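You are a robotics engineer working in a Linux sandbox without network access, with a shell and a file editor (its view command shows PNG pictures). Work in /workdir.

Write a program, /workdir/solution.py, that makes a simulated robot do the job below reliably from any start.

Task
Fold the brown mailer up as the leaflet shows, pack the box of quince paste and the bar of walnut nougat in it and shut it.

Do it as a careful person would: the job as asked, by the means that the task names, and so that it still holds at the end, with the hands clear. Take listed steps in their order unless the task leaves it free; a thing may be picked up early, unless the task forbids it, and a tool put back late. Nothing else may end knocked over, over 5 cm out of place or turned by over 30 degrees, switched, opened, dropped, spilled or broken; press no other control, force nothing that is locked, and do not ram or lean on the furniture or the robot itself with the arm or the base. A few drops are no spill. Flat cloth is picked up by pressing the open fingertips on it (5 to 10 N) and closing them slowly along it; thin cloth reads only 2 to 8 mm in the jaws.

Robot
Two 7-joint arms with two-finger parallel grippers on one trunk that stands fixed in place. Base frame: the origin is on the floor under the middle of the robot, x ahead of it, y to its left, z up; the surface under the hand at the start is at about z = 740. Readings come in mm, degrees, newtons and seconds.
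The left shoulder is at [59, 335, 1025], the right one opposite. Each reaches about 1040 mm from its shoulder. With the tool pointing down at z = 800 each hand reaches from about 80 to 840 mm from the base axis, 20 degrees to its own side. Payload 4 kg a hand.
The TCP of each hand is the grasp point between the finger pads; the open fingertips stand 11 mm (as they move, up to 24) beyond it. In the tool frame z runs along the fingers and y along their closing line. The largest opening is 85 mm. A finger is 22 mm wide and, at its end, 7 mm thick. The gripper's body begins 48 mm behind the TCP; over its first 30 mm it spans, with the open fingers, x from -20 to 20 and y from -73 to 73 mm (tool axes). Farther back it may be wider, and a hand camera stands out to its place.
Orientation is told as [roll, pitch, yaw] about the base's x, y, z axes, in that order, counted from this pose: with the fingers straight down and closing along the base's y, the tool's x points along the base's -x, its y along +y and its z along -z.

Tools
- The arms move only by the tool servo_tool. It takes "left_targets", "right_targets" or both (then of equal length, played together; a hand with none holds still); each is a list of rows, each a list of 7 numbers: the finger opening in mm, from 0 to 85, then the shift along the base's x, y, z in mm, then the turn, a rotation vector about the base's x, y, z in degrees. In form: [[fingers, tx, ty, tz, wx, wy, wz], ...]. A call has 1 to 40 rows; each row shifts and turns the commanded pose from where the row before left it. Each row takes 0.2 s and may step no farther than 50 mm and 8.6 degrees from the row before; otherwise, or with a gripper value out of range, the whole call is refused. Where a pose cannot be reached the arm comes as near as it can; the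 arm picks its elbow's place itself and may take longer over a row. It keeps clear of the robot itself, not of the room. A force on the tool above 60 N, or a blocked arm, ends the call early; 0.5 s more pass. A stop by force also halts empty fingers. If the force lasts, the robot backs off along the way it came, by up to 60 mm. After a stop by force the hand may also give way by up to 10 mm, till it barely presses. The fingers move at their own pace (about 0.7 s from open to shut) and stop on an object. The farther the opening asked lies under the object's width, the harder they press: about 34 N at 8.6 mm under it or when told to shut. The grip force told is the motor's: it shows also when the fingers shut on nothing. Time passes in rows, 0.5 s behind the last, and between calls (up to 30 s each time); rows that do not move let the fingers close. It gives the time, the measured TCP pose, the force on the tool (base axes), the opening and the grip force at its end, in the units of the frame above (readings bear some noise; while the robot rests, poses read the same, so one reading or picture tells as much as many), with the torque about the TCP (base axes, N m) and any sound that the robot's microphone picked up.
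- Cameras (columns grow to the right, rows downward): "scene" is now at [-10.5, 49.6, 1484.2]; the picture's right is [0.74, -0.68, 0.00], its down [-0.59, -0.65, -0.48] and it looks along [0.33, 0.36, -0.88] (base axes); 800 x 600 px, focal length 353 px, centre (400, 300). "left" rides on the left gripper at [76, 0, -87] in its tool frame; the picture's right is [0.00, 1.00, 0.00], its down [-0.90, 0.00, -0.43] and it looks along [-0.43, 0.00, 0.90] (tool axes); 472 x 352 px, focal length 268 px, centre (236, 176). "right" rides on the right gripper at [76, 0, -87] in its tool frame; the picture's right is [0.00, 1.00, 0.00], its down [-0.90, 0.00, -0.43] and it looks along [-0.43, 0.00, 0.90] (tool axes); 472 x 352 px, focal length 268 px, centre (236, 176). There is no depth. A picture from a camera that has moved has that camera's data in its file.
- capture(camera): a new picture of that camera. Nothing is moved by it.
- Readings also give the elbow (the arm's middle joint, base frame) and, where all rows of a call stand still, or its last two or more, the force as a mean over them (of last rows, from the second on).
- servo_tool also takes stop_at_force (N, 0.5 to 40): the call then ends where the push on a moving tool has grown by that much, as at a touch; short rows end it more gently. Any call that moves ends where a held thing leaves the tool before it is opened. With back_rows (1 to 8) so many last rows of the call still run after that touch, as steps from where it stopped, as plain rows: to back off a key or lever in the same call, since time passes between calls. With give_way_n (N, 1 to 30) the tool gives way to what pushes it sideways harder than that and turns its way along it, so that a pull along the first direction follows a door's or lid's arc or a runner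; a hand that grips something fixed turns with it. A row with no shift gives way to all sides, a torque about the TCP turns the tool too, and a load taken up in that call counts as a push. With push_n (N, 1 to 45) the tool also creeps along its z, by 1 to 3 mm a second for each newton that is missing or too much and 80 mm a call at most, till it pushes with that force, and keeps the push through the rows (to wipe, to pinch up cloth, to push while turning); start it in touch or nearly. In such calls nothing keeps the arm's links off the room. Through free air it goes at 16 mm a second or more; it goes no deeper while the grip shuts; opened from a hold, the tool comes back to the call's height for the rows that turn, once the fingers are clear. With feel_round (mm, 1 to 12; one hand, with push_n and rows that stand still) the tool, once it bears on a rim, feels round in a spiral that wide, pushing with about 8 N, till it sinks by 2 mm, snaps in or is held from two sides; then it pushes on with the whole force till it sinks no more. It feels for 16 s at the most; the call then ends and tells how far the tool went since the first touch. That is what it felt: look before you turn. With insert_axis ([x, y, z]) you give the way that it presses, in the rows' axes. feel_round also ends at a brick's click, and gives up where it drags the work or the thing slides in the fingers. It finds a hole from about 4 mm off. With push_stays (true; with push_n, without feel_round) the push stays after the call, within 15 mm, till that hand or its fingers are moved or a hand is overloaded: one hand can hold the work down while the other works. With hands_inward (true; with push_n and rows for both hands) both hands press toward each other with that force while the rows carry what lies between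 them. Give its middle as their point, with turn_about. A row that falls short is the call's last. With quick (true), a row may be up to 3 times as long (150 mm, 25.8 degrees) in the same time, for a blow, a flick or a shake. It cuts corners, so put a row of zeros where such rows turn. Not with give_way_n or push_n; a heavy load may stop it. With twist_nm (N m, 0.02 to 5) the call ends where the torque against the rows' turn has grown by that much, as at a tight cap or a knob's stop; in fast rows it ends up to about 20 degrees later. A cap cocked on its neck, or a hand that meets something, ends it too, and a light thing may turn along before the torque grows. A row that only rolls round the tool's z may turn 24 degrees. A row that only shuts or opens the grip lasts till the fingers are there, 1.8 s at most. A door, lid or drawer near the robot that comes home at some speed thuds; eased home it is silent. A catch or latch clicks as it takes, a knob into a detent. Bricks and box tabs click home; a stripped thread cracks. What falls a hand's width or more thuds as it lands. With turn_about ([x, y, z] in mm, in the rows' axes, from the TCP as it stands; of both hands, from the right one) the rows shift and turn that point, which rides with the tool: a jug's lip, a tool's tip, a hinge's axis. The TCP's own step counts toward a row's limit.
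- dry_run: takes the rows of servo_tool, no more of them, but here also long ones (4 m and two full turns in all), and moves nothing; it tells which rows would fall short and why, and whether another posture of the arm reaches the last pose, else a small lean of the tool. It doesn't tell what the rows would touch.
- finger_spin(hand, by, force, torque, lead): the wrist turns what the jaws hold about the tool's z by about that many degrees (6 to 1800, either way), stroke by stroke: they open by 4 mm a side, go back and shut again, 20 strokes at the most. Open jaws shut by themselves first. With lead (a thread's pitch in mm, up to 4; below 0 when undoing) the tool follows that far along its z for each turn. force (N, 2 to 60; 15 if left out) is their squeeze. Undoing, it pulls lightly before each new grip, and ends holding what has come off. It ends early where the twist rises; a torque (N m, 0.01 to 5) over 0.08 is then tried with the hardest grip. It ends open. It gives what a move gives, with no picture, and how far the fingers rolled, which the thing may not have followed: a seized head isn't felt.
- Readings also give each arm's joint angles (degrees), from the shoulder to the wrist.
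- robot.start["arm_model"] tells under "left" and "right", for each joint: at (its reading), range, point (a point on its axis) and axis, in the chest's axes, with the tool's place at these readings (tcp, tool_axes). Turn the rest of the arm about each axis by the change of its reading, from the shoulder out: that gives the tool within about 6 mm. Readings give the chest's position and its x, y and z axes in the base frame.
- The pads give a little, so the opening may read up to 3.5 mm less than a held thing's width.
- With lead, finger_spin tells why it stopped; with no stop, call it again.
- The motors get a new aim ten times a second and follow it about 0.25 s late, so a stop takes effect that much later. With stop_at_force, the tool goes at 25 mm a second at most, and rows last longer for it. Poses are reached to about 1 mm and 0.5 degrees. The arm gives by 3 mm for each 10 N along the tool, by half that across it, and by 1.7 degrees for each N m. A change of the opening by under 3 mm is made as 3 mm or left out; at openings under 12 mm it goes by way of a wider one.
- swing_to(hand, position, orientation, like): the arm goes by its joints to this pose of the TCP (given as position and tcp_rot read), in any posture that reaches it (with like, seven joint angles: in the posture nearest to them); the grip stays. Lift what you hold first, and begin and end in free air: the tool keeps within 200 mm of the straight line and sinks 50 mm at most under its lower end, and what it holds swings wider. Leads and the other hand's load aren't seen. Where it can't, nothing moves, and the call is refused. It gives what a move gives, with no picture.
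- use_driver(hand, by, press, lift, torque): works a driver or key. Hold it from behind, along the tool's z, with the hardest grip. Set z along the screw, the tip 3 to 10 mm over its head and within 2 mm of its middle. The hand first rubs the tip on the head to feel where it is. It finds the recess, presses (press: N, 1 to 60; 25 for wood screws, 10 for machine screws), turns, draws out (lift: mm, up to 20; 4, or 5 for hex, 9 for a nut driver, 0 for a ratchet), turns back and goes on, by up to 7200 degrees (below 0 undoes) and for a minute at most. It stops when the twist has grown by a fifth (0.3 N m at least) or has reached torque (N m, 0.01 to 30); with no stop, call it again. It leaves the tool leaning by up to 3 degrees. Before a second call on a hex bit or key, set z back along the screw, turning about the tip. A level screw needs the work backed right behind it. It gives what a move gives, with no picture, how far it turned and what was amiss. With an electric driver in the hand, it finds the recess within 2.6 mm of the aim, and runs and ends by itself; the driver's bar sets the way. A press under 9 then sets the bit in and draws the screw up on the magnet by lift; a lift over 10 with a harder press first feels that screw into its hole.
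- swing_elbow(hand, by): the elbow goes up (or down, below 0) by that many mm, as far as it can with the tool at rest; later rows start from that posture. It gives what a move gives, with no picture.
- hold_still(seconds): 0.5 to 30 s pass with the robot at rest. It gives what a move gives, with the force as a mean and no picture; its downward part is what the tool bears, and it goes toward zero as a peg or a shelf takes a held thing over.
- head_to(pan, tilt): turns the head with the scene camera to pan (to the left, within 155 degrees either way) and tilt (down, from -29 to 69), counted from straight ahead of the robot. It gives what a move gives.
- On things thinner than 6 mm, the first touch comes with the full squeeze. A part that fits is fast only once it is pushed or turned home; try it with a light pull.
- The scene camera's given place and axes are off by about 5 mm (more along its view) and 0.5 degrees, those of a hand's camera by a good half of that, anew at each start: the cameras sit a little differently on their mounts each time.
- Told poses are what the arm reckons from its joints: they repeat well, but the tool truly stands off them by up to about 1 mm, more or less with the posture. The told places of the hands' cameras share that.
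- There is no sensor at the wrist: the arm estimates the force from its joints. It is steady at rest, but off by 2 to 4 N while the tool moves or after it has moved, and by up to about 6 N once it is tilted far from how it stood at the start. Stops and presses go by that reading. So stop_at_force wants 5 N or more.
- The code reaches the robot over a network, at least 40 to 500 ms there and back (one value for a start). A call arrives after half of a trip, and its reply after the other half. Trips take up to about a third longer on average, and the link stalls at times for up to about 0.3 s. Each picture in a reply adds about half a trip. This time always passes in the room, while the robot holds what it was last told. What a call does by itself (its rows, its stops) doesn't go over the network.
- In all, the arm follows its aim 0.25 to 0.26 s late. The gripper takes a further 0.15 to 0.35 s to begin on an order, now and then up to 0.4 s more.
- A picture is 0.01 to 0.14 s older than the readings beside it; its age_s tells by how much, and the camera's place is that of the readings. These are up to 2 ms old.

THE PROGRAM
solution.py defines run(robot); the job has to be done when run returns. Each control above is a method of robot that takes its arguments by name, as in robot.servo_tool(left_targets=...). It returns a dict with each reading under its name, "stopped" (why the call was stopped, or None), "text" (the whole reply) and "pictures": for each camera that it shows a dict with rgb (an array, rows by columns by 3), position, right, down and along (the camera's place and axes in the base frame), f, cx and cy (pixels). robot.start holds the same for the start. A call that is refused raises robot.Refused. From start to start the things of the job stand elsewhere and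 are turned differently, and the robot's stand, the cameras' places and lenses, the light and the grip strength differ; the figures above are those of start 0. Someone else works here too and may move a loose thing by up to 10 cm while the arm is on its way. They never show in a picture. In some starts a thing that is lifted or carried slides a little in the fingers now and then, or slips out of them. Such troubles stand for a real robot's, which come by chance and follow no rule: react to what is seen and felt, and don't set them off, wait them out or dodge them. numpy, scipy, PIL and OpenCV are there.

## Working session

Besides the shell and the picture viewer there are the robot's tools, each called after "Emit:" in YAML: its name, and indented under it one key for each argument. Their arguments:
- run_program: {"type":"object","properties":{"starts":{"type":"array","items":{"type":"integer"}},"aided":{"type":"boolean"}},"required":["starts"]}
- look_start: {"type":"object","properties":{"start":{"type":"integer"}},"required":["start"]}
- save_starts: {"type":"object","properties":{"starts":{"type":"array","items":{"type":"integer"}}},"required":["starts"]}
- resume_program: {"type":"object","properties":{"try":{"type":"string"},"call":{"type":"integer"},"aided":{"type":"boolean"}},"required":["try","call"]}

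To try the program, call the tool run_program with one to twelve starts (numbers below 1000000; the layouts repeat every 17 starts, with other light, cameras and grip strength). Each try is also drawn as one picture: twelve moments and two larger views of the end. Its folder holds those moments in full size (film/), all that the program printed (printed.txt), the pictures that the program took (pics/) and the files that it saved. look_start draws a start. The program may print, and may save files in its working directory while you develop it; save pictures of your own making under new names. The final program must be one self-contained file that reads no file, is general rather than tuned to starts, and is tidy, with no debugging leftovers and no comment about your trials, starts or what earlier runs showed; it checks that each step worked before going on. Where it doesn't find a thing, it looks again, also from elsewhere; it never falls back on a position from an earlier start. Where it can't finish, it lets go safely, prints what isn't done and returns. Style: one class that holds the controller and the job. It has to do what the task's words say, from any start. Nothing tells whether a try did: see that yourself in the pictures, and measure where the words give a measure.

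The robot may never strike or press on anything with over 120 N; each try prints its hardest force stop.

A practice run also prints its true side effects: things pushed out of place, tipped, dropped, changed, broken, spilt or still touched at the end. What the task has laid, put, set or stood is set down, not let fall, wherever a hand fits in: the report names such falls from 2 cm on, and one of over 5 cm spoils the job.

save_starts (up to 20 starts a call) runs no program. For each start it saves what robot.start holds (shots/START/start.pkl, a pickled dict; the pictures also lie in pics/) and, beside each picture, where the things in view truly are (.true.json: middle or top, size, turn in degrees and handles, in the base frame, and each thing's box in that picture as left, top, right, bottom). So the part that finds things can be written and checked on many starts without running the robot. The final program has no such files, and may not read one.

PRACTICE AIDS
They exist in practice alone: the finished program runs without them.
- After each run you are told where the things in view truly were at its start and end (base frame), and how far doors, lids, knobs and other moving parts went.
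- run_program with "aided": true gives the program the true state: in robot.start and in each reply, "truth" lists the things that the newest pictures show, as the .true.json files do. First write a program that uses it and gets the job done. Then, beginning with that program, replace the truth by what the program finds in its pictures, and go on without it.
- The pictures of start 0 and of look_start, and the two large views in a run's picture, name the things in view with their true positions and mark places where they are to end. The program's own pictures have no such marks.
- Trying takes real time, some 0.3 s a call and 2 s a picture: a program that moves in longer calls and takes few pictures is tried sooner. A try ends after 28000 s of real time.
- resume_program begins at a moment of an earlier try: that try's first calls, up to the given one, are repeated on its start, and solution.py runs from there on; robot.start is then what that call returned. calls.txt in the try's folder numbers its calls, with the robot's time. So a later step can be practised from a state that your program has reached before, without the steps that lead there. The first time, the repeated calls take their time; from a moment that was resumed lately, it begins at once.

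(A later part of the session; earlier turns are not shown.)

```bash
cd /workdir && cat src/p2.py src/p3.py
```

```text
    # ------------------------------------------------------------------ cameras

    def view(self, camera):
        """A new picture, with its colours as (red, yellow, light, hue) against the table's."""
        view = dict(self.call('capture', camera=camera)['pictures'][camera], camera=camera)
        r, g, b = smooth(view['rgb'], 0.8).transpose(2, 0, 1) + 2
        hue = (g ** 0.5 - b ** 0.5) / np.maximum(r ** 0.5 - b ** 0.5, 0.3)
        colour = np.array([np.log(r / g), np.log(g / b), np.log(g), hue])
        wood = (colour[0] > 0.15) & (colour[0] < 0.45) & (colour[1] < 0.75)
        wood &= self.silhouette(view, mailer_panels(self.place, self.bends)) == 0
        if wood.mean() < 0.01:
            raise RuntimeError(f'the {camera} camera shows no table')
        wood &= g > 0.65 * np.percentile(g[wood], 90)
        wood &= hue < np.percentile(hue[wood], 20) + CARD_TINT / 2
        view['colour'] = colour - np.median(colour[:, wood], axis=1)[:, None, None]
        view['slants'] = (np.indices(g.T.shape).T - (view['cx'], view['cy'])) / view['f']
        across, down = view['slants'].transpose(2, 0, 1)
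        view['fingers'] = (down > 0.14) & (abs(across) > 0.33) & (camera != 'scene')
        return view

    def pixels(self, view, points, error=None):
        """Where points show in a view. error is how the left camera sits off its mount."""
        local = (points - view['position']) @ np.transpose([view[axis] for axis in
                                                            ('right', 'down', 'along')])
        if view['camera'] == LEFT:
            error = self.camera_error if error is None else error
            local = (local - error[:3]) @ turn(*error[3:])
        spread = view['f'] * local[..., :2] / np.maximum(local[..., 2:], 1)
        return spread + (view['cx'] - 0.5, view['cy'] - 0.5)

    def silhouette(self, view, bodies, error=None):
        return painted(view['rgb'].shape[:2], [self.pixels(view, body, error) for body in bodies])

    def on_plan(self, view, image, height=0):
        """An image of a view, laid onto the plan at a height over the table."""
        grid = self.pixels(view, np.dstack([PLAN, np.full(PLAN.shape[:2], TABLE + height)]))
        return cv2.remap(image.astype(np.float32), grid.astype(np.float32), None, cv2.INTER_LINEAR)

    def shows_table(self, view):
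        """The pixels that look onto the table, as far as its edges are known."""
        rays = view['along'] + view['slants'] @ (view['right'], view['down'])
        spots = view['position'] + rays * (TABLE - view['position'][2]) / rays[..., 2:]
        return (spots[..., :2] > (self.front_edge + 8, self.right_edge + 8)).all(2)

    def box_inside(self, view):
        return self.silhouette(view, [on_table(self.place, BOX_INSIDE)]) > 0

    def tint(self, view):
        """How card-like each pixel is, whatever its shade, and where that can be told."""
        red, yellow, light, hue = view['colour']
        wood = (abs(red) < 0.11) & (yellow > -0.14) & (yellow < 0.35) & (light > -0.65)
        shaded_card = (yellow > 0.15) & (yellow < 0.75) & (yellow > 1.5 * red) & (light > -2.4)
        paper = (red + yellow < -0.33) & (light > -0.35) & ~self.box_inside(view)
        paper = grown(grown(grown(paper, 1), -7), 6)
        return hue * ~paper, grown(grown(grown(wood | shaded_card | paper, 1), -1), -2)

    def card_clue(self, view, bodies):
        """1 for card and 0 for table around the expected bodies, and where that is known."""
        tint, known = self.tint(view)
        expected = smooth(self.silhouette(view, bodies), 1.2)
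        known &= smooth(expected, 16) > 0.002
        if known.sum() < 500:
            return tint, known * 0
        rows, columns = np.indices(tint.shape) / 300
        terms = np.dstack([expected, rows ** 0, rows, columns, rows ** 2, rows * columns,
                           columns ** 2])
        used = known
        for _ in range(3):
            factors = np.linalg.lstsq(terms[used], tint[used], rcond=None)[0]
            used = known & (abs(smooth((tint - terms @ factors) * known, 2)) < CARD_TINT / 2)
        contrast = np.clip(factors[0], 0.7 * CARD_TINT, 1.5 * CARD_TINT)
        return np.clip((tint - terms[..., 1:] @ factors[1:]) / contrast, -0.5, 1.5), known

    def thing_clue(self, view, name):
        """1 where the tray or a sweet shows and 0 beside it, and where that is known."""
        shade, colour = self.box_inside(view), view['colour']
        if shade.any():  # inside the box, its own card is the measure
            colour = colour - shade * np.median(colour[:, shade], axis=1)[:, None, None]
        red, yellow, light, _ = colour
        orange = (red > 0.16) & (yellow + light / 2 > 0.1) & (light > -1.2)
        robot = grown((red < -0.07) & (light < -1.2), 2) & ~shade
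        if name == TRAY:
            known = ~grown((red < -0.11) | orange, 1) & ~robot & self.shows_table(view)
            known &= self.silhouette(view, mailer_panels(self.place, self.bends)) == 0
            return np.clip((-0.35 - light) / 0.4, 0, 1), known
        robot = grown(grown(robot, -4), 12) | view['fingers']
        white = (red + yellow < -0.18 - 0.25 * shade) & (light > -0.45 + 0.6 * shade) & ~robot
        label = framed(grown(grown(white, 2), -2) & ~orange, orange)
        if name == QUINCE:
            return np.maximum(orange, 2.0 * label), ~robot & (orange | ~grown(white | label, 2))
        return grown(grown(white & ~label, 4), -4) * 1.0, ~robot

    def fit(self, views, clue, model, start, spread, step):
        """The values for which the model's silhouettes agree best with the views.

        model gives bodies and a camera error for the values. spread is how far from start
        they are expected, step a change that moves an edge by about a pixel.
        """
        values, start = vec(*start), vec(*start)
        for blur in (6, 3, 1.5):
            clues = [clue(view, model(values)[0]) for view in views]

            def miss(v):
                bodies, error = model(v)
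                parts = [smooth(known * (self.silhouette(view, bodies, error) - evidence), blur)
                         for view, (evidence, known) in zip(views, clues)]
                return np.concatenate([part[::2, ::2].ravel() * blur ** 0.5 for part in parts]
                                      + [(v - start) / spread])

            for _ in range(4):
                now = miss(values)
                slopes = np.transpose([miss(values + d) - miss(values - d) for d in np.diag(step)])
                change = 2 * np.linalg.solve(slopes.T @ slopes, slopes.T @ now)
                values = values - np.clip(change, -3 * blur, 3 * blur) * step
                if abs(change).max() < 0.1 * blur:
                    break
        return values

    @staticmethod
    def search(evidence, bodies_at, headings):
        """The place on the plan where a shape stands out most from its surroundings."""
        best = (-np.inf, None)
        middle = PLAN[PLAN.shape[0] // 2, PLAN.shape[1] // 2]
        for heading in headings:
            shape = plan_mask(bodies_at((*middle, heading)))
            ring = grown(shape > 0.5, 5) & (shape < 0.1)
            score = cv2.filter2D(evidence, -1, shape / shape.sum() - ring / np.float32(ring.sum()),
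                                 borderType=cv2.BORDER_CONSTANT)
            spot = np.unravel_index(score.argmax(), score.shape)
            if score[spot] > best[0]:
                best = score[spot], vec(*PLAN[spot], heading)
        return best

    def find_blank(self, view):
        """The place of the flat blank in a view of the whole table, or None."""
        tint, known = self.tint(view)
        evidence = self.on_plan(view, np.clip(tint / CARD_TINT, -0.5, 1.5) * known)
        evidence *= np.linalg.norm(PLAN - WORK_AREA, axis=2) < 760
        score, place = self.search(evidence, lambda place: mailer_panels(place, self.bends),
                                   range(-180, 180, 6))
        self.note('blank', score)
        return place if score > 0.4 else None

    def find_thing(self, view, name):
        """The place of the tray, or of a sweet near the tray or the mailer, or None."""
        evidence, known = self.thing_clue(view, name)
        if name == TRAY:
            floor, seen = 0, self.on_plan(view, known * (2 * evidence - 1), SIZE[name][2])
        else:
            distance = np.minimum(*[np.linalg.norm(PLAN - place[:2], axis=2)
                                    for place in (self.place, self.things[TRAY])])
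            floor, seen = TRAY_FLOOR, self.on_plan(view, evidence, TRAY_FLOOR + SIZE[name][2])
            seen = np.where(self.on_top & (distance < 260), seen, 0.5)
        score, place = self.search(seen, lambda place: [block(name, place)], range(0, 180, 10))
        self.note(name, score)
        if score < {TRAY: 0.9, QUINCE: 0.9, NOUGAT: 0.65}[name]:
            return None
        return self.fit([view], lambda *_: (evidence, known),
                        lambda place: ([block(name, place, floor)], None),
                        place, (20, 20, 15), (0.8, 0.8, 1))

    def fit_blank(self, views, calibrate=False):
        """Updates the place of the flat blank and, if asked, the left camera's error."""
        def model(values):
            return mailer_panels(values[:3], self.bends), values[3:] if calibrate else None

        unknowns = np.array([(*self.place, *self.camera_error),
                             (30, 30, 10, 3, 3, 3, 0.35, 0.35, 0.35),
                             (1, 1, 0.4, 1, 1, 1, 0.2, 0.2, 0.2)])
        values = self.fit(views, self.card_clue, model, *unknowns[:, :9 if calibrate else 3])
        self.place = values[:3]
        if calibrate:
            self.camera_error = values[3:]

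    def mailer_clues(self, view):
        """Adds to a view its lines, and how much each pixel stands out as card."""
        tint, known = self.tint(view)
        card = np.clip(tint / CARD_TINT, -1, 2.5) * known
        view['lines'], view['card'] = line_maps(view['rgb']) * ~view['fingers'], 0
        for scale, weight in ((6, 1 / 6), (24, 1 / 50)):
            around = smooth(card, scale) / (smooth(known, scale) + 1e-6)
            view['card'] += weight * known * np.clip(card - around, -0.5, 0.5)

    def matches(self, view, states, counted):
        """For each state of the mailer, how much in a view speaks for it, and how clearly its
        lines show. Only the counted ones of LINES are used."""
        def drawn(points):
            return np.clip(16 * self.pixels(view, points[..., :3]), -1e5, 1e5).astype(np.int32)

        frames = panel_frames(states)
        ends = LINES @ frames[LINE_PANELS].transpose(1, 0, 3, 2)
        pieces = drawn(ends)
        slopes = np.round(bearing((pieces[:, :, 1] - pieces[:, :, 0]).T).T / 15) % 12 + 1
        slopes *= counted & in_sight(ends.mean(2), frames, view['position'])
        shapes = [drawn((outline @ np.eye(2, 4) + (0, 0, 0, 1)) @ frame.swapaxes(1, 2))
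                  for outline, frame in zip(PANELS, frames)]
        for lines, slope, *panels in zip(pieces, slopes, *shapes):
            sketch, inside = np.zeros((2, *view['card'].shape), np.uint8)
            for number in range(1, 13):
                cv2.polylines(sketch, lines[slope == number], False, number, shift=4)
            for panel in panels:
                cv2.fillConvexPoly(inside, panel, 1, shift=4)
            sketch = cv2.dilate(sketch, None).ravel()
            spots = np.flatnonzero(sketch > 0)
            support = view['lines'].reshape(12, -1)[sketch[spots] - 1, spots]
            yield (support.sum() / 3 + view['card'][inside > 0].sum(),
                   support.sum() / max(np.count_nonzero(support), 1500))

    def fit_mailer(self, view, limits, far):
        """The best match with a view, see matches(), and the mailer's state for it.

        limits are those of the hinges that were worked on. With far, the mailer is sought
        well away from where it was left.
        """
        def improve(choices, counted=True):
            states = np.tile(state, (np.prod([len(values) for values in choices.values()]), 1))
            states[:, list(choices)] = list(product(*choices.values()))
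            scores = [score for part in np.array_split(states, len(states) // 100 + 1)
                      for score, _ in self.matches(view, part, counted)]
            state[:] = states[np.argmax(scores - surprise(states))]

        def surprise(states):
            return 6 * np.log1p(((states - expected) / spread) ** 2).sum(-1)

        def near(entries, step, count):
            steps = np.arange(-count, count + 1) * step
            return {i: state[i] + steps * (0.4 if i == 2 else 1) for i in entries}

        expected = vec(*self.place, *self.bends.values())
        spread = vec(4, 4, 2, *[10 if name in limits else 3 for name in FLAPS])
        state, entry = expected.copy(), {name: i for i, name in enumerate(FLAPS, 3)}
        flat, firm = {'floor': True}, {'floor': True}
        for name, (parent, _, _) in FLAPS.items():
            flat[name] = flat[parent] and abs(self.bends[name]) < 3 and name not in limits
            locked = firm[parent] and self.bends[name] == 90 and name not in limits
            firm[name] = flat[name] or locked
        groups = [[hinge for hinge in (name, NEXT_HINGE.get(name)) if hinge]
                  for name in FLAPS if not firm[name]]

        for step, count in ((30, 4), (12, 2)) if far else ():
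            improve(near(range(3), step, count), False)
        for step, count in ((3, 3), (1.5, 1), (0.7, 1)):
            improve(near(range(3), step, count), np.array([*firm.values()])[LINE_PANELS])
        for group in groups:
            improve({entry[name]: np.arange(*limits.get(name, self.bends[name] + vec(-12, 13)), by)
                     for name, by in zip(group, (2, 3))})
        for step in (1.5, 1, 0.5):
            improve(near(range(3), step, 1))
            for group in groups:
                improve(near(map(entry.get, group), step, 2))
        score, clarity = next(self.matches(view, state[None], True))
        return score - surprise(state), clarity, state

    def look(self, point, yaw, height):
        """A view of a point on the table, with the left fingertips this high over it."""
        point = vec(*point[:2], TABLE)
        offset = vec(*unit(yaw) * (50 - 0.25 * height), height)
        for angle in range(0, 45, 3):
            lean = angle * unit(bearing(self.shoulder(LEFT) - point))
            q = pose(point + turn(-lean[1], lean[0], 0) @ offset, yaw, lean, 85)
            if self.headroom(LEFT, q) > 0:
                break
        self.travel(LEFT, q)
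        return self.view(LEFT)

    def check_mailer(self, limits, point=(20, 0), yaw=-270, height=280):
        """Looks at the mailer, and measures its place and the angles of its hinges.

        Where it is not clearly seen, it is sought from higher up and from the other side.
        """
        clearest = -1
        for way, over in ((yaw, height), (-360 - yaw, 380), (yaw, height)):
            view = self.look(on_table(self.place, (*point, 0)), way + self.place[2], over)
            self.mailer_clues(view)
            _, clarity, state = max((self.fit_mailer(view, limits, far) for far in (False, True)),
                                    key=lambda fit: fit[0])
            moved = np.linalg.norm((state[:3] - self.place)[:2])
            if clarity > max(clearest - 0.05, CLEAR_MATCH / 2):
                self.place, clearest = state[:3], clarity
                self.bends.update(zip(FLAPS, state[3:]))
            self.note('check', ([*limits], clarity))
            if clarity > CLEAR_MATCH and moved < 10 and way == yaw:
                break
        if clearest < 0:
            raise RuntimeError('the mailer is not found')
        return view

    def survey(self):
        """Finds the blank, the tray and what stands on the table, with the arms aside."""
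        self.travel(RIGHT, RIGHT_PARK, elbow=ELBOW[RIGHT])
        self.travel(LEFT, LEFT_PARK, elbow=ELBOW[LEFT])
        for pan, tilt in ((22, 55), (45, 50), (-5, 50), (22, 35)):
            self.call('head_to', pan=pan, tilt=tilt)
            view = self.view('scene')
            blank, tray = self.find_blank(view), self.find_thing(view, TRAY)
            if blank is not None and tray is not None:
                break
        else:
            raise RuntimeError('the blank and the tray were not both found')
        self.place, self.things[TRAY] = blank, tray
        self.fit_blank([view])
        known = grown(plan_mask(mailer_panels(self.place, self.bends) + [block(TRAY, tray)]) > 0, 3)
        standing = (smooth(self.on_plan(view, view['colour'][0]), 1) < -0.14) & ~known
        self.blocked = grown(grown(standing, 8), -8)

    def find_table_edges(self):
        """Looks for the table's front and right edges: straight steps down in brightness."""
        def edge(axis):
            step = np.roll(light, -2, 1 - axis) - np.roll(light, 2, 1 - axis) > 0.25
            band = ~tray & (abs(PLAN[..., 1 - axis] - WORK_AREA[1 - axis] - 20) < 140)
            straight = (band * (step - 0.7)).sum(axis, keepdims=True) > 0
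            return PLAN[..., axis].max(where=straight & (PLAN[..., axis] < WORK_AREA[axis] - 80),
                                       initial=PLAN[0, 0, axis]) - 1.5 * PLAN_STEP

        view = self.look(WORK_AREA, -90, 340)
        light = self.on_plan(view, view['colour'][0] + view['colour'][2])
        tray = grown(plan_mask([block(TRAY, self.things[TRAY])]) > 0, 6)
        self.front_edge, self.right_edge = edge(0), edge(1)
        self.on_top = (PLAN > (self.front_edge, self.right_edge)).all(2)

    # ------------------------------------------------------------------ making room

    def until(self, done, action, check, what, tries=3):
        """Repeats an action, and a look at what came of it, until it has worked."""
        for _ in range(tries):
            if done():
                return
            try:
                action()
            except (RuntimeError, self.robot.Refused) as hitch:
                print(f'A try to {what} broke off: {hitch}')
                self.withdraw()
            check()
        if not done():
            raise RuntimeError(f'could not {what}')

    def choose_work_spots(self):
        """Places that both hands reach: one for the flat blank, one for the half-made box.

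        Tells whether the tray is in their way.
        """
        def bodies(place):
            finger_room = on_table(place, prism(rectangle(280, 332, -62, 42), 0, 0))
            return mailer_panels(place, self.bends) + [finger_room]

        def cost(place):
            hit = (plan_mask(bodies(place)) * blocked).sum()
            return 3 * hit + abs(place[1] - 245) + 3 * abs(place[0] - x - 10)

        blocked = self.blocked & grown(self.on_top, -12)
        x = max(self.front_edge + 143, 345)
        y = max(self.right_edge + 255, 221)
        self.blank_spot = min((vec(x + dx, y + dy, 0) for dx in (0, 5, 10)
                               for dy in range(0, 121, 8)), key=cost)
        self.box_spot = vec(495, max(self.right_edge + 245, 240), 0)
        room = plan_mask(bodies(self.blank_spot) + bodies(self.box_spot)) > 0
        return (grown(room, 20) * plan_mask([block(TRAY, self.things[TRAY])])).any()

    def locate(self, name):
        """Finds the tray or a sweet from above; where it is gone, from farther off as well."""
        expected = self.things.get(name, self.things[TRAY])
        for yaw, height in ((-180, CLEAR), (-270, 380), (-180, None)):
            if height is None:
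                self.travel(LEFT, LEFT_PARK)
                expected = self.find_thing(self.view('scene'), name)
                if expected is None:
                    break
            place = self.find_thing(self.look(expected, yaw, height or CLEAR), name)
            if place is not None:
                self.things[name] = place
                return
        raise RuntimeError(f'the {name} was not found')

    def slide_tray(self, goal, by_its_end=False):
        """Slides the tray over the table by its rim, until it is seen to be at the goal."""
        def tray():
            x, y, heading = self.things[TRAY]
            return vec(x, y, goal[2] + wrap(heading - goal[2], 180))

        def slide():
            start = tray()
            if by_its_end:
                spot, yaw = (-119, -47), -270
            elif abs(start[2] + goal[2]) < 180:
                spot, yaw = (-60, 69), -180
            else:
                spot, yaw = (60, -69), -360

            def rim(place, gap, grip=None):
                return self.at((*spot, 5.5), yaw, gap=gap, grip=grip, place=place)

            self.travel(LEFT, raised(rim(start, 30), 25))
            if not self.move(LEFT, rim(start, 30), mm=4, stop_at_force=10):
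                raise RuntimeError('a finger landed on the tray')
            self.move(LEFT, *[rim(start, 4, 0)] * 3)
            if self.gap(LEFT) < 1:
                raise RuntimeError('the jaws missed its rim')
            corner = goal
            if abs(start[0] - goal[0]) > 150:
                corner = min(start[0], goal[0]), *(goal if goal[0] > start[0] else start)[1:]
            self.move(LEFT, rim(corner, 4, 0), rim(goal, 4, 0), mm=15, degrees=4)
            self.things[TRAY] = goal.copy()
            self.set_jaws(LEFT, 30)

        self.locate(TRAY)
        if self.tray_home is None:
            self.tray_home = tray()
        self.until(lambda: (abs(tray() - goal) < (15, 15, 5)).all(), slide,
                   lambda: self.locate(TRAY), 'slide the tray', 4)

    def drag_blank(self, goal):
        """Drags the flat blank to the goal with two fingertips pressed on it."""
        def miss():
            self.place[2] = wrap(self.place[2])
            return goal - self.place

        def drag():
            step = np.clip(miss(), (-120, -220, -35), (120, 220, 35))
            if step[0] < -30:
                step[1:] *= (0.3, 0)  # away from what stands behind it, before it turns
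            stroke = 1.25 * step + np.clip(step, (-3, -3, -3), (3, 3, 3))  # the fingertips slip
            yaw = wrap(self.place[2] + 230 - 90, 180) - 230 - self.place[2]
            detour = max(0, 5 * abs(step[2]) - np.hypot(*step[:2]) / 2)  # it turns only as it goes
            start, *way = [self.at((65, 0, -2), yaw, gap=85, place=self.place + shift)
                           for shift in (0, stroke / 2 + (0, min(detour, 90), 0), stroke)]
            self.travel(LEFT, raised(start, 15))
            self.move(LEFT, start, mm=5)
            self.move(LEFT, *way, mm=12, degrees=3)
            self.place = self.place + step

        self.until(lambda: (abs(miss()) < (5, 9, 3.5)).all(), drag, self.check_blank,
                   'drag the blank', 10)

    def blank_view(self, yaw, height=340):
        return self.look(on_table(self.place, (60, 0, 0)), yaw, height)

    def check_blank(self):
        view = self.blank_view(-90)
        place = self.find_blank(view)
        if place is None:
            self.survey()
            view = self.blank_view(-90)
        else:
            self.place = place
        self.fit_blank([view])
        self.note('blank', None)

    def calibrate(self):
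        """Views of the blank from three sides tell how the left camera sits on its mount."""
        views = [self.blank_view(yaw, height)
                 for yaw, height in ((-90, 340), (-180, 280), (-270, 340))]
        self.fit_blank(views, calibrate=True)
        self.note('calibrated', self.camera_error)

    def make_room(self):
        self.survey()
        seen_from_afar = self.place.copy()
        self.check_blank()
        shift = (self.place - seen_from_afar)[:2]
        if np.linalg.norm(shift) < 20:
            self.blocked = np.roll(self.blocked, np.round(shift / PLAN_STEP).astype(int), (1, 0))
        self.find_table_edges()
        tray_in_the_way = self.choose_work_spots()
        self.note('spots', (self.front_edge, self.right_edge, *self.blank_spot))
        if tray_in_the_way:
            side = self.blank_spot[1] - np.clip(self.blank_spot[1] - self.right_edge - 80, 190, 250)
            self.slide_tray(vec(min(self.blank_spot[0] + 362, FARTHEST_TRAY), side, 0))
        self.drag_blank(self.blank_spot)
        self.calibrate()
```

```bash
cd /workdir && cat src/p4.py
```

```text
    # ------------------------------------------------------------------ folding the walls

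    def pin(self, hand, q, force=40):
        """Holds the blank down with closed fingers. The blank goes along if they creep."""
        self.travel(hand, raised(q, 12), *((CLEAR, ELBOW[LEFT]) if hand == LEFT else (150,)))
        self.move(hand, raised(q, 1.5), mm=6)
        before = self.measured(hand)
        self.press(hand, force)
        self.place[:2] += (self.measured(hand) - before)[:2]

    def lift_edge(self, hand, finger, reach, length, arc):
        """Presses a fingertip against the edge of a flat flap and lifts it by friction.

        finger(x, z) is the pose at x from a hinge, and the edge is expected at reach. arc
        lists angles of the flap, which has the given length, each with how far the aim lies
        inside the edge. Gives the reach as it was felt.
        """
        def lag():
            return (self.measured(hand) - self.aim[hand])[:2] @ outward

        outward = unit(bearing(finger(1, 0) - finger(0, 0)))
        push = arc[0][1]
        for _ in range(4):
            self.move(hand, finger(reach + 10, max(self.aim[hand][2] - TABLE, 10)),
                      finger(reach + 10, 10))
            self.move(hand, finger(reach + 10, -2.5), mm=4)
            ground = self.measured(hand)[2] - TABLE
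            felt = reach
            for _ in range(2):
                self.move(hand, finger(felt - push, ground - 3), mm=3)
                felt = np.clip(felt - push + lag(), reach - 6, reach + 6)
                if lag() > push - 2:
                    break
            self.note('edge', (ground, felt, lag()))
            self.move(hand, *[finger(*((felt - length, ground) + (length - inside) * unit(angle)))
                              for angle, inside in arc], mm=2.5 if length < 100 else 4)
            if lag() > 2:
                return felt
            self.note('slipped', None)
        raise RuntimeError('its edge slips off the finger')

    def fold_front_wall(self):
        def finger(x, z, lean=0):
            return self.at((-56.5 - x, -30, z), 0, (-lean, 0), offset=(-11, 0))

        def behind(angle, radius, lean):
            return finger(*(chain((radius, 1.5), (angle, -90)) + (0, 1.5)), lean)

        self.pin(LEFT, self.at((42, -30, CARD), -90, (15, 0)))
        self.travel(RIGHT, finger(72, 100), 0)
        edge = self.lift_edge(RIGHT, finger, 65, 65, ((10, 15), (20, 15), (32, 14), (46, 10)))
        self.place[:2] += unit(self.place[2]) * (65 - edge)
        self.move(RIGHT, finger(60, 28), finger(72, 18), finger(72, 4), mm=8)
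        self.move(RIGHT, *[finger(*((64.5 - push) * unit(angle) - (0, 13)))
                           for angle, push in ((16, 6), (30, 6), (45, 5), (60, 3), (75, 2))], mm=5)
        self.move(RIGHT, behind(90, 50, 0), behind(105, 50, 5), behind(120, 48, 12),
                  behind(135, 46, 18), behind(147, 45, 22), mm=5)
        self.move(RIGHT, behind(157, 45, 22), behind(167, 45, 22), mm=3)
        self.move(RIGHT, finger(-25, 42, 18), finger(-5, 50, 10), finger(35, 60), finger(45, 120),
                  mm=12)
        self.bends.update({'front wall': 78, 'left front ear': -18, 'right front ear': -18})

    def check_front_wall(self):
        self.park_right()
        self.check_mailer({'front wall': (0, 90), 'left front ear': (-24, 1),
                           'right front ear': (-24, 1)}, (40, 0), -90)

    def fold_back_wall(self):
        """Lifts the far edge of the lid, takes the lid by its wing and folds it over."""
        def finger(x, z):
            return self.at((56.5 + x, -10, z), -360, offset=(11, 0))

        def hand(x, z, lean, gap=70, grip=None):
            return self.at((56.5 + x, 110, z), -90, (lean, 0), gap, (0, gap / 2), grip)

        def pushing(wall, lid, lean, overlap=32):
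            return hand(*(chain((65, 94), (wall, lid)) - overlap * unit(90 - lean) + (0, 1.5)),
                        lean)

        def holding(wall, along=62, gap=CARD, grip=0, lean=0):
            return hand(*(chain((65, along), (wall, 90 - wall - lean)) + 1.5), lean, gap, grip)

        self.travel(LEFT, finger(195, 220), elbow=60)
        self.pin(RIGHT, self.at((-22, -10, 5), 0, (-12, 0)))
        self.move(LEFT, finger(241, 90))
        if chain((65, 168), (self.bends['back wall'], self.bends['lid']))[1] < 18:
            edge = self.lift_edge(LEFT, finger, 233.5, 233.5,
                                  ((4, 8), (8, 8.5), (14, 9), (22, 11), (28, 14)))
            self.place[:2] += unit(self.place[2]) * (edge - 233.5)
            self.move(LEFT, finger(228, 50), mm=15)
        self.move(LEFT, finger(240, 30), finger(240, 3), mm=15)
        self.move(LEFT, *[finger(*(228 * unit(angle) - (0, 17)))
                          for angle in (5, 12, 20, 30, 40, 55)], mm=10)
        self.move(LEFT, *[finger(*(radius * unit(angle) - (0, 17)))
                          for angle, radius in ((40, 232), (25, 236), (15, 245))],
                  finger(235, 130), finger(220, 200), mm=25)
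        self.travel(LEFT, hand(180, 200, 12), 0)
        self.move(LEFT, hand(175, 30, 12), hand(168, 5, 12), mm=30)
        self.move(LEFT, pushing(8, 14, 12, 34), pushing(18, 24, 12), pushing(34, 31, 8),
                  pushing(52, 36, 0), mm=10)
        self.move(LEFT, holding(52, gap=10, grip=10), jaw=8)
        self.move(LEFT, *[holding(52)] * 4)
        if self.gap(LEFT) < 1.2:
            raise RuntimeError('the lid is not in the jaws')
        self.move(LEFT, holding(62, 65), holding(75, 68), holding(90, 69), mm=5)
        for along in range(62, 40, -5):
            self.move(LEFT, holding(90, along), mm=4)
            if self.force(LEFT)[2] > 5:
                break
        along = self.measured(LEFT)[2] - TABLE - 66
        self.move(LEFT, *[holding(wall, along) for wall in (90, 105, 120, 130, 140, 150, 160)],
                  mm=5)
        self.move(LEFT, *[holding(wall, along) for wall in (140, 125, 110, 95)],
                  holding(80, along, lean=8), mm=10, degrees=4)
        self.set_jaws(LEFT, 20)
        self.move(LEFT, raised(self.aim[LEFT], 10) + np.r_[70 * unit(self.place[2] + 90), [0] * 8])
        self.bends.update({'back wall': 70, 'lid': -12, 'left back ear': -8, 'right back ear': -8})

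    def check_back_wall(self):
        self.park_right()
        self.check_mailer({'back wall': (0, 90), 'lid': (-24, 40)}, (40, 0), -90, 300)

    def fold_ear(self, hand, end):
        side, way = SIGN[hand], 1 if end == 'back' else -1
        cos, sin = unit(72 if end == 'back' else 78)
        up, inward, out = vec(way * cos, 0, sin), vec(-way * sin, 0, cos), vec(0, side, 0)

        def behind(angle, clear=0, radius=38):
            along = unit(angle) @ (out, inward)
            normal = unit(angle - 90) @ (out, inward)
            finger = 11 * abs(normal[0]) + 5 * abs(side * normal[1] - normal[2])
            height = np.interp(angle, (45, 110), (30, 18))  # low down, it spares the wall
            point = (way * 56.5, side * 90, 1.5) + height * up + radius * along
            return self.at(point + normal * (1.5 + clear + finger), YAW_ALONG[hand], (0, side * 45))

        self.move(hand, raised(behind(-20, 24, 68), 90), behind(-20, 24, 68), behind(-20, 20))
        self.move(hand, *map(behind, (-20, 0, 20, 45, 70, 90, 110, 130, 145, 160)), mm=7)
        self.move(hand, behind(130, 4), behind(100, 4), behind(70, 8), behind(70, 30),
                  raised(behind(70, 45), 70), mm=15)
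        self.bends[f'{hand} {end} ear'] = 78

    def fold_ears(self, hand):
        beside = self.at((0, SIGN[hand] * 220, 160), YAW_ALONG[hand], (0, SIGN[hand] * 45))
        if hand == LEFT:
            self.travel(LEFT, beside, elbow=60)
            self.pin(RIGHT, self.at((-15, -10, 5), 0, (-8, 0)))
        else:
            self.pin(LEFT, self.at((-5, 50, CARD), -90))
            self.travel(RIGHT, beside, 0)
        for end in ('back', 'front'):
            if self.bends[f'{hand} {end} ear'] < 50:
                self.fold_ear(hand, end)

    def check_ears(self, hand):
        self.park_right()
        self.check_mailer({f'{hand} {end} ear': (-24, 95) for end in ('back', 'front')}, (10, 0),
                          -90 if hand == LEFT else -270, 300)

    def crease_side_wall(self, hand):
        """Lifts a side wall by its edge, pushes it upright and creases its inner half down."""
        side, edge = SIGN[hand], 134.5

        def finger(y, z, lean=0, gap=0, thickness=6.5):
            return self.at((0, side * (93.2 + y), z), YAW_ALONG[hand], (0, side * lean), gap,
                           (0, -side * (gap / 2 + thickness)))

        def face(outer, inner, along=28):
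            return chain((65.1, 6.9, along, 1.5), (outer, 10, inner, -90)) + (0, 1.5)

        if self.bends[f'{hand} inner wall'] < 10:
            edge = self.lift_edge(hand, finger, edge, 62,
                                  ((10, 11.5), (20, 11.5), (30, 10.5), (42, 8), (52, 6)))
            self.bends[f'{hand} inner wall'] = 50
            self.move(hand, finger(128, 32), finger(142, 20), mm=10)
        self.move(hand, finger(142, 20), finger(142, 4), mm=15)
        self.move(hand, finger(edge - 5, 4), finger(edge - 14.5, 27), finger(104, 36, 20),
                  finger(88, 40, 30), finger(*face(10, 65), 30), mm=5, degrees=5)
        self.move(hand, finger(*face(25, 62), 30), finger(*face(45, 60), 25),
                  finger(*face(65, 60), 15, 12), finger(*face(80, 60, 31), 10, 34), mm=7, jaw=5)
        self.move(hand, finger(*face(85, 68, 37), 10, 44), finger(*face(85, 86, 38), 8, 45),
                  mm=6, jaw=5)
        y, z = face(86, 105, 35)
        self.move(hand, finger(y, z, 0, 9.5 - y, 0), mm=3, jaw=3)
        away = finger(*face(77, 55, 41), 10, 60, 22)
        self.move(hand, finger(*face(85, 86, 41), 8, 48), away, raised(away, 70), mm=12, jaw=6)
        self.bends.update({f'{hand} outer wall': 45, f'{hand} wall top': 20})

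    def hold_ears(self):
        """The left hand presses on the left ears and, as it closes, stands both long walls up."""
        def on_ears(angle, radius=61):
            x, z = radius * unit(angle) + (56.5, 1.5)
            gap = min(2 * x - 7, x + 85 - widest)
            return self.at((x - gap / 2 - 3.5, 99, z), -90, gap=gap)

        first = min(self.bends['back wall'] + 30, 100)  # just behind the back ear's corner
        widest = 56.5 + 76 * unit(first)[0]
        self.travel(LEFT, raised(on_ears(first, 76), 60), 0)
        self.move(LEFT, on_ears(first, 76))
        self.move(LEFT, on_ears(first + 7, 64), mm=3, jaw=4)
        for angle in np.linspace(first + 14, 135, 5):
            self.move(LEFT, on_ears(angle), mm=3, jaw=4)
        self.press(LEFT, 22)

    def square_left_ears(self):
        """Spreads the left ears against the long walls, so that they spring back to square.

        Standing out over the flat side wall, they would keep it from rising.
        """
        def between(y, gap):
            return self.at((0, y, 42), -90, (0, 20), gap)

        self.move(LEFT, raised(between(135, 40), 90), between(135, 40))
        self.move(LEFT, between(90, 40), between(68, 58), between(60, 85), between(60, 85),
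                  mm=5, jaw=4)
        self.move(LEFT, between(70, 50), between(130, 40), mm=12, jaw=8)
        self.bends.update({'left front ear': 90, 'left back ear': 90})

    def latch_side_wall(self, hand):
        """Forks the creased wall, folds it double and presses its tabs home with the palm."""
        side, tilt = SIGN[hand], 37

        def behind(outer, lean=25, gap=56, back=0):
            y, z = chain((52, 1.5), (outer, -90)) + (0, 1.5) + back * unit(outer - lean)
            return self.at((28, side * (93.2 + y), z), YAW_ALONG[hand],
                           (0, side * (lean + 90 - outer)), gap, (0, side * gap / 2))

        def fork(gap, z, tilt=tilt, y=1.5, grip=None):
            return self.at((28, side * (93.2 + y), z + 11 * unit(tilt)[1]), YAW_ALONG[hand],
                           (-tilt, 0), gap, (0, side * gap / 2), grip)

        def push(grip, force):
            for _ in range(9):
                depth = np.clip((force + 8 - self.force(hand)[2]) / ARM_STIFFNESS, 1, 5)
                q = raised(self.aim[hand], -depth)
                q[:2] += self.force(hand)[:2] / 2
                q[GRIP] = grip
                self.move(hand, q, mm=depth / 3)
                if self.force(hand)[2] > force:
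                    break
            return self.measured(hand)[2] - TABLE - 11 * unit(tilt)[1]

        self.move(hand, raised(behind(50, back=70), 50), behind(36, 15, back=70), mm=20)
        if not self.move(hand, behind(36, 15), mm=5, stop_at_force=20):
            raise RuntimeError('the wall does not stand')
        self.move(hand, *map(behind, (46, 55, 65, 75, 83, 91)), mm=6)
        self.move(hand, behind(91, 12, 46), fork(35, 53, 0), mm=5, jaw=4, degrees=4)
        self.move(hand, fork(33, 46, 10), fork(38, 25, 15), fork(38, 8, 15), mm=5, jaw=4, degrees=5)
        self.clicked = False
        self.move(hand, fork(26, 6, 15), fork(14, 7, 15), mm=2, jaw=2.5)
        z = 12
        self.move(hand, fork(14, z + 2), mm=3, degrees=4)
        for force in (38, 44, 49, 49):
            self.move(hand, *[fork(10, z + 2, grip=4.4)] * 4, mm=0.7)
            if self.gap(hand) < 7:
                raise RuntimeError('the wall is not between the jaws')
            if hand == RIGHT:  # pressed together, the long walls would pinch the inner half
                self.move(LEFT, raised(self.aim[LEFT], 12), mm=3)
            push(7.6, force)  # a light grip keeps the tabs over their slots
            z = push(13, force)
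            self.move(hand, fork(13, z + 2), mm=5)
            if self.clicked:
                break
        if self.clicked:
            self.move(hand, fork(16, z + 2, y=4.5), fork(30, 25, y=12), mm=5)
        else:
            self.move(hand, fork(60, 25, y=12), fork(75, 60, y=25), mm=5, jaw=8)
        self.rise(hand, 130)

    def hold_wall(self, hand, x=0, tilt=0, slide_to=None):
        """Takes a finished side wall in the jaws and presses the box down by it."""
        def grasp(gap, grip=None):
            return self.at((x, SIGN[hand] * 89.8, 30), YAW_ALONG[hand], (-tilt, 0), gap, grip=grip)

        self.travel(hand, raised(grasp(30), 80), CLEAR if hand == LEFT else 130)
        self.move(hand, grasp(30), mm=25)
        self.move(hand, *[grasp(10, 0)] * 2)
        if not 6 < self.gap(hand) < 14:
            raise RuntimeError(f'the {hand} wall is not where it was seen')
        if slide_to is not None:
            self.place = slide_to.copy()
            self.move(hand, grasp(10, 0), mm=15, degrees=4)
        self.press(hand, 30)
        self.place[:2] += (self.measured(hand) - grasp(10))[:2]

    def fold_side_wall(self, hand):
        if hand == RIGHT:
            self.pin(LEFT, self.at((-5, 50, CARD), -90))
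            self.travel(RIGHT, self.at((0, -240, 120), 0), 0)
        else:
            self.travel(LEFT, self.at((0, 300, CLEAR), -90))
            self.hold_wall(RIGHT, slide_to=self.box_spot)
            if self.bends['left outer wall'] < 25:
                self.square_left_ears()
            self.travel(LEFT, self.at((0, 240, 140), -360), elbow=60)
        if self.bends[f'{hand} outer wall'] < 25:
            self.crease_side_wall(hand)
        if hand == RIGHT:
            self.hold_ears()
        self.latch_side_wall(hand)
        self.let_go(OTHER[hand], 26 if hand == LEFT else 0)

    def check_side_wall(self, hand):
        self.park_right()
        if self.clicked:
            self.clicked = False
            self.bends.update({f'{hand} {name}': 90 for name in (
                'outer wall', 'wall top', 'inner wall', 'front ear', 'back ear')})
            self.bends.update({'front wall': 90, 'back wall': 90, 'lid': -15})
            self.check_mailer(OPEN_LID, (10, 0), -270, 300)
        else:
            limits = {f'{hand} outer wall': (0, 90), f'{hand} wall top': (0, 60),
                      f'{hand} inner wall': (0, 110), **OPEN_LID}
            self.check_mailer(limits, (10, SIGN[hand] * 50), -270 if hand == LEFT else -90, 300)

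    def fold_walls(self):
        bends = self.bends
        self.until(lambda: bends['front wall'] > 65, self.fold_front_wall, self.check_front_wall,
                   'fold the front wall', 5)
        if self.blank_spot[0] > FARTHEST_BLANK:
            self.drag_blank(vec(FARTHEST_BLANK - 10, *self.blank_spot[1:]))
        self.until(lambda: bends['back wall'] > 58, self.fold_back_wall, self.check_back_wall,
                   'fold the back wall', 5)
        for hand in (LEFT, RIGHT):
            self.until(lambda: min(bends[f'{hand} front ear'], bends[f'{hand} back ear']) > 50,
                       lambda: self.fold_ears(hand), lambda: self.check_ears(hand),
                       f'fold the {hand} ears')
        for hand in (RIGHT, LEFT):
            self.until(lambda: bends[f'{hand} wall top'] == 90, lambda: self.fold_side_wall(hand),
                       lambda: self.check_side_wall(hand), f'lock the {hand} wall')
```

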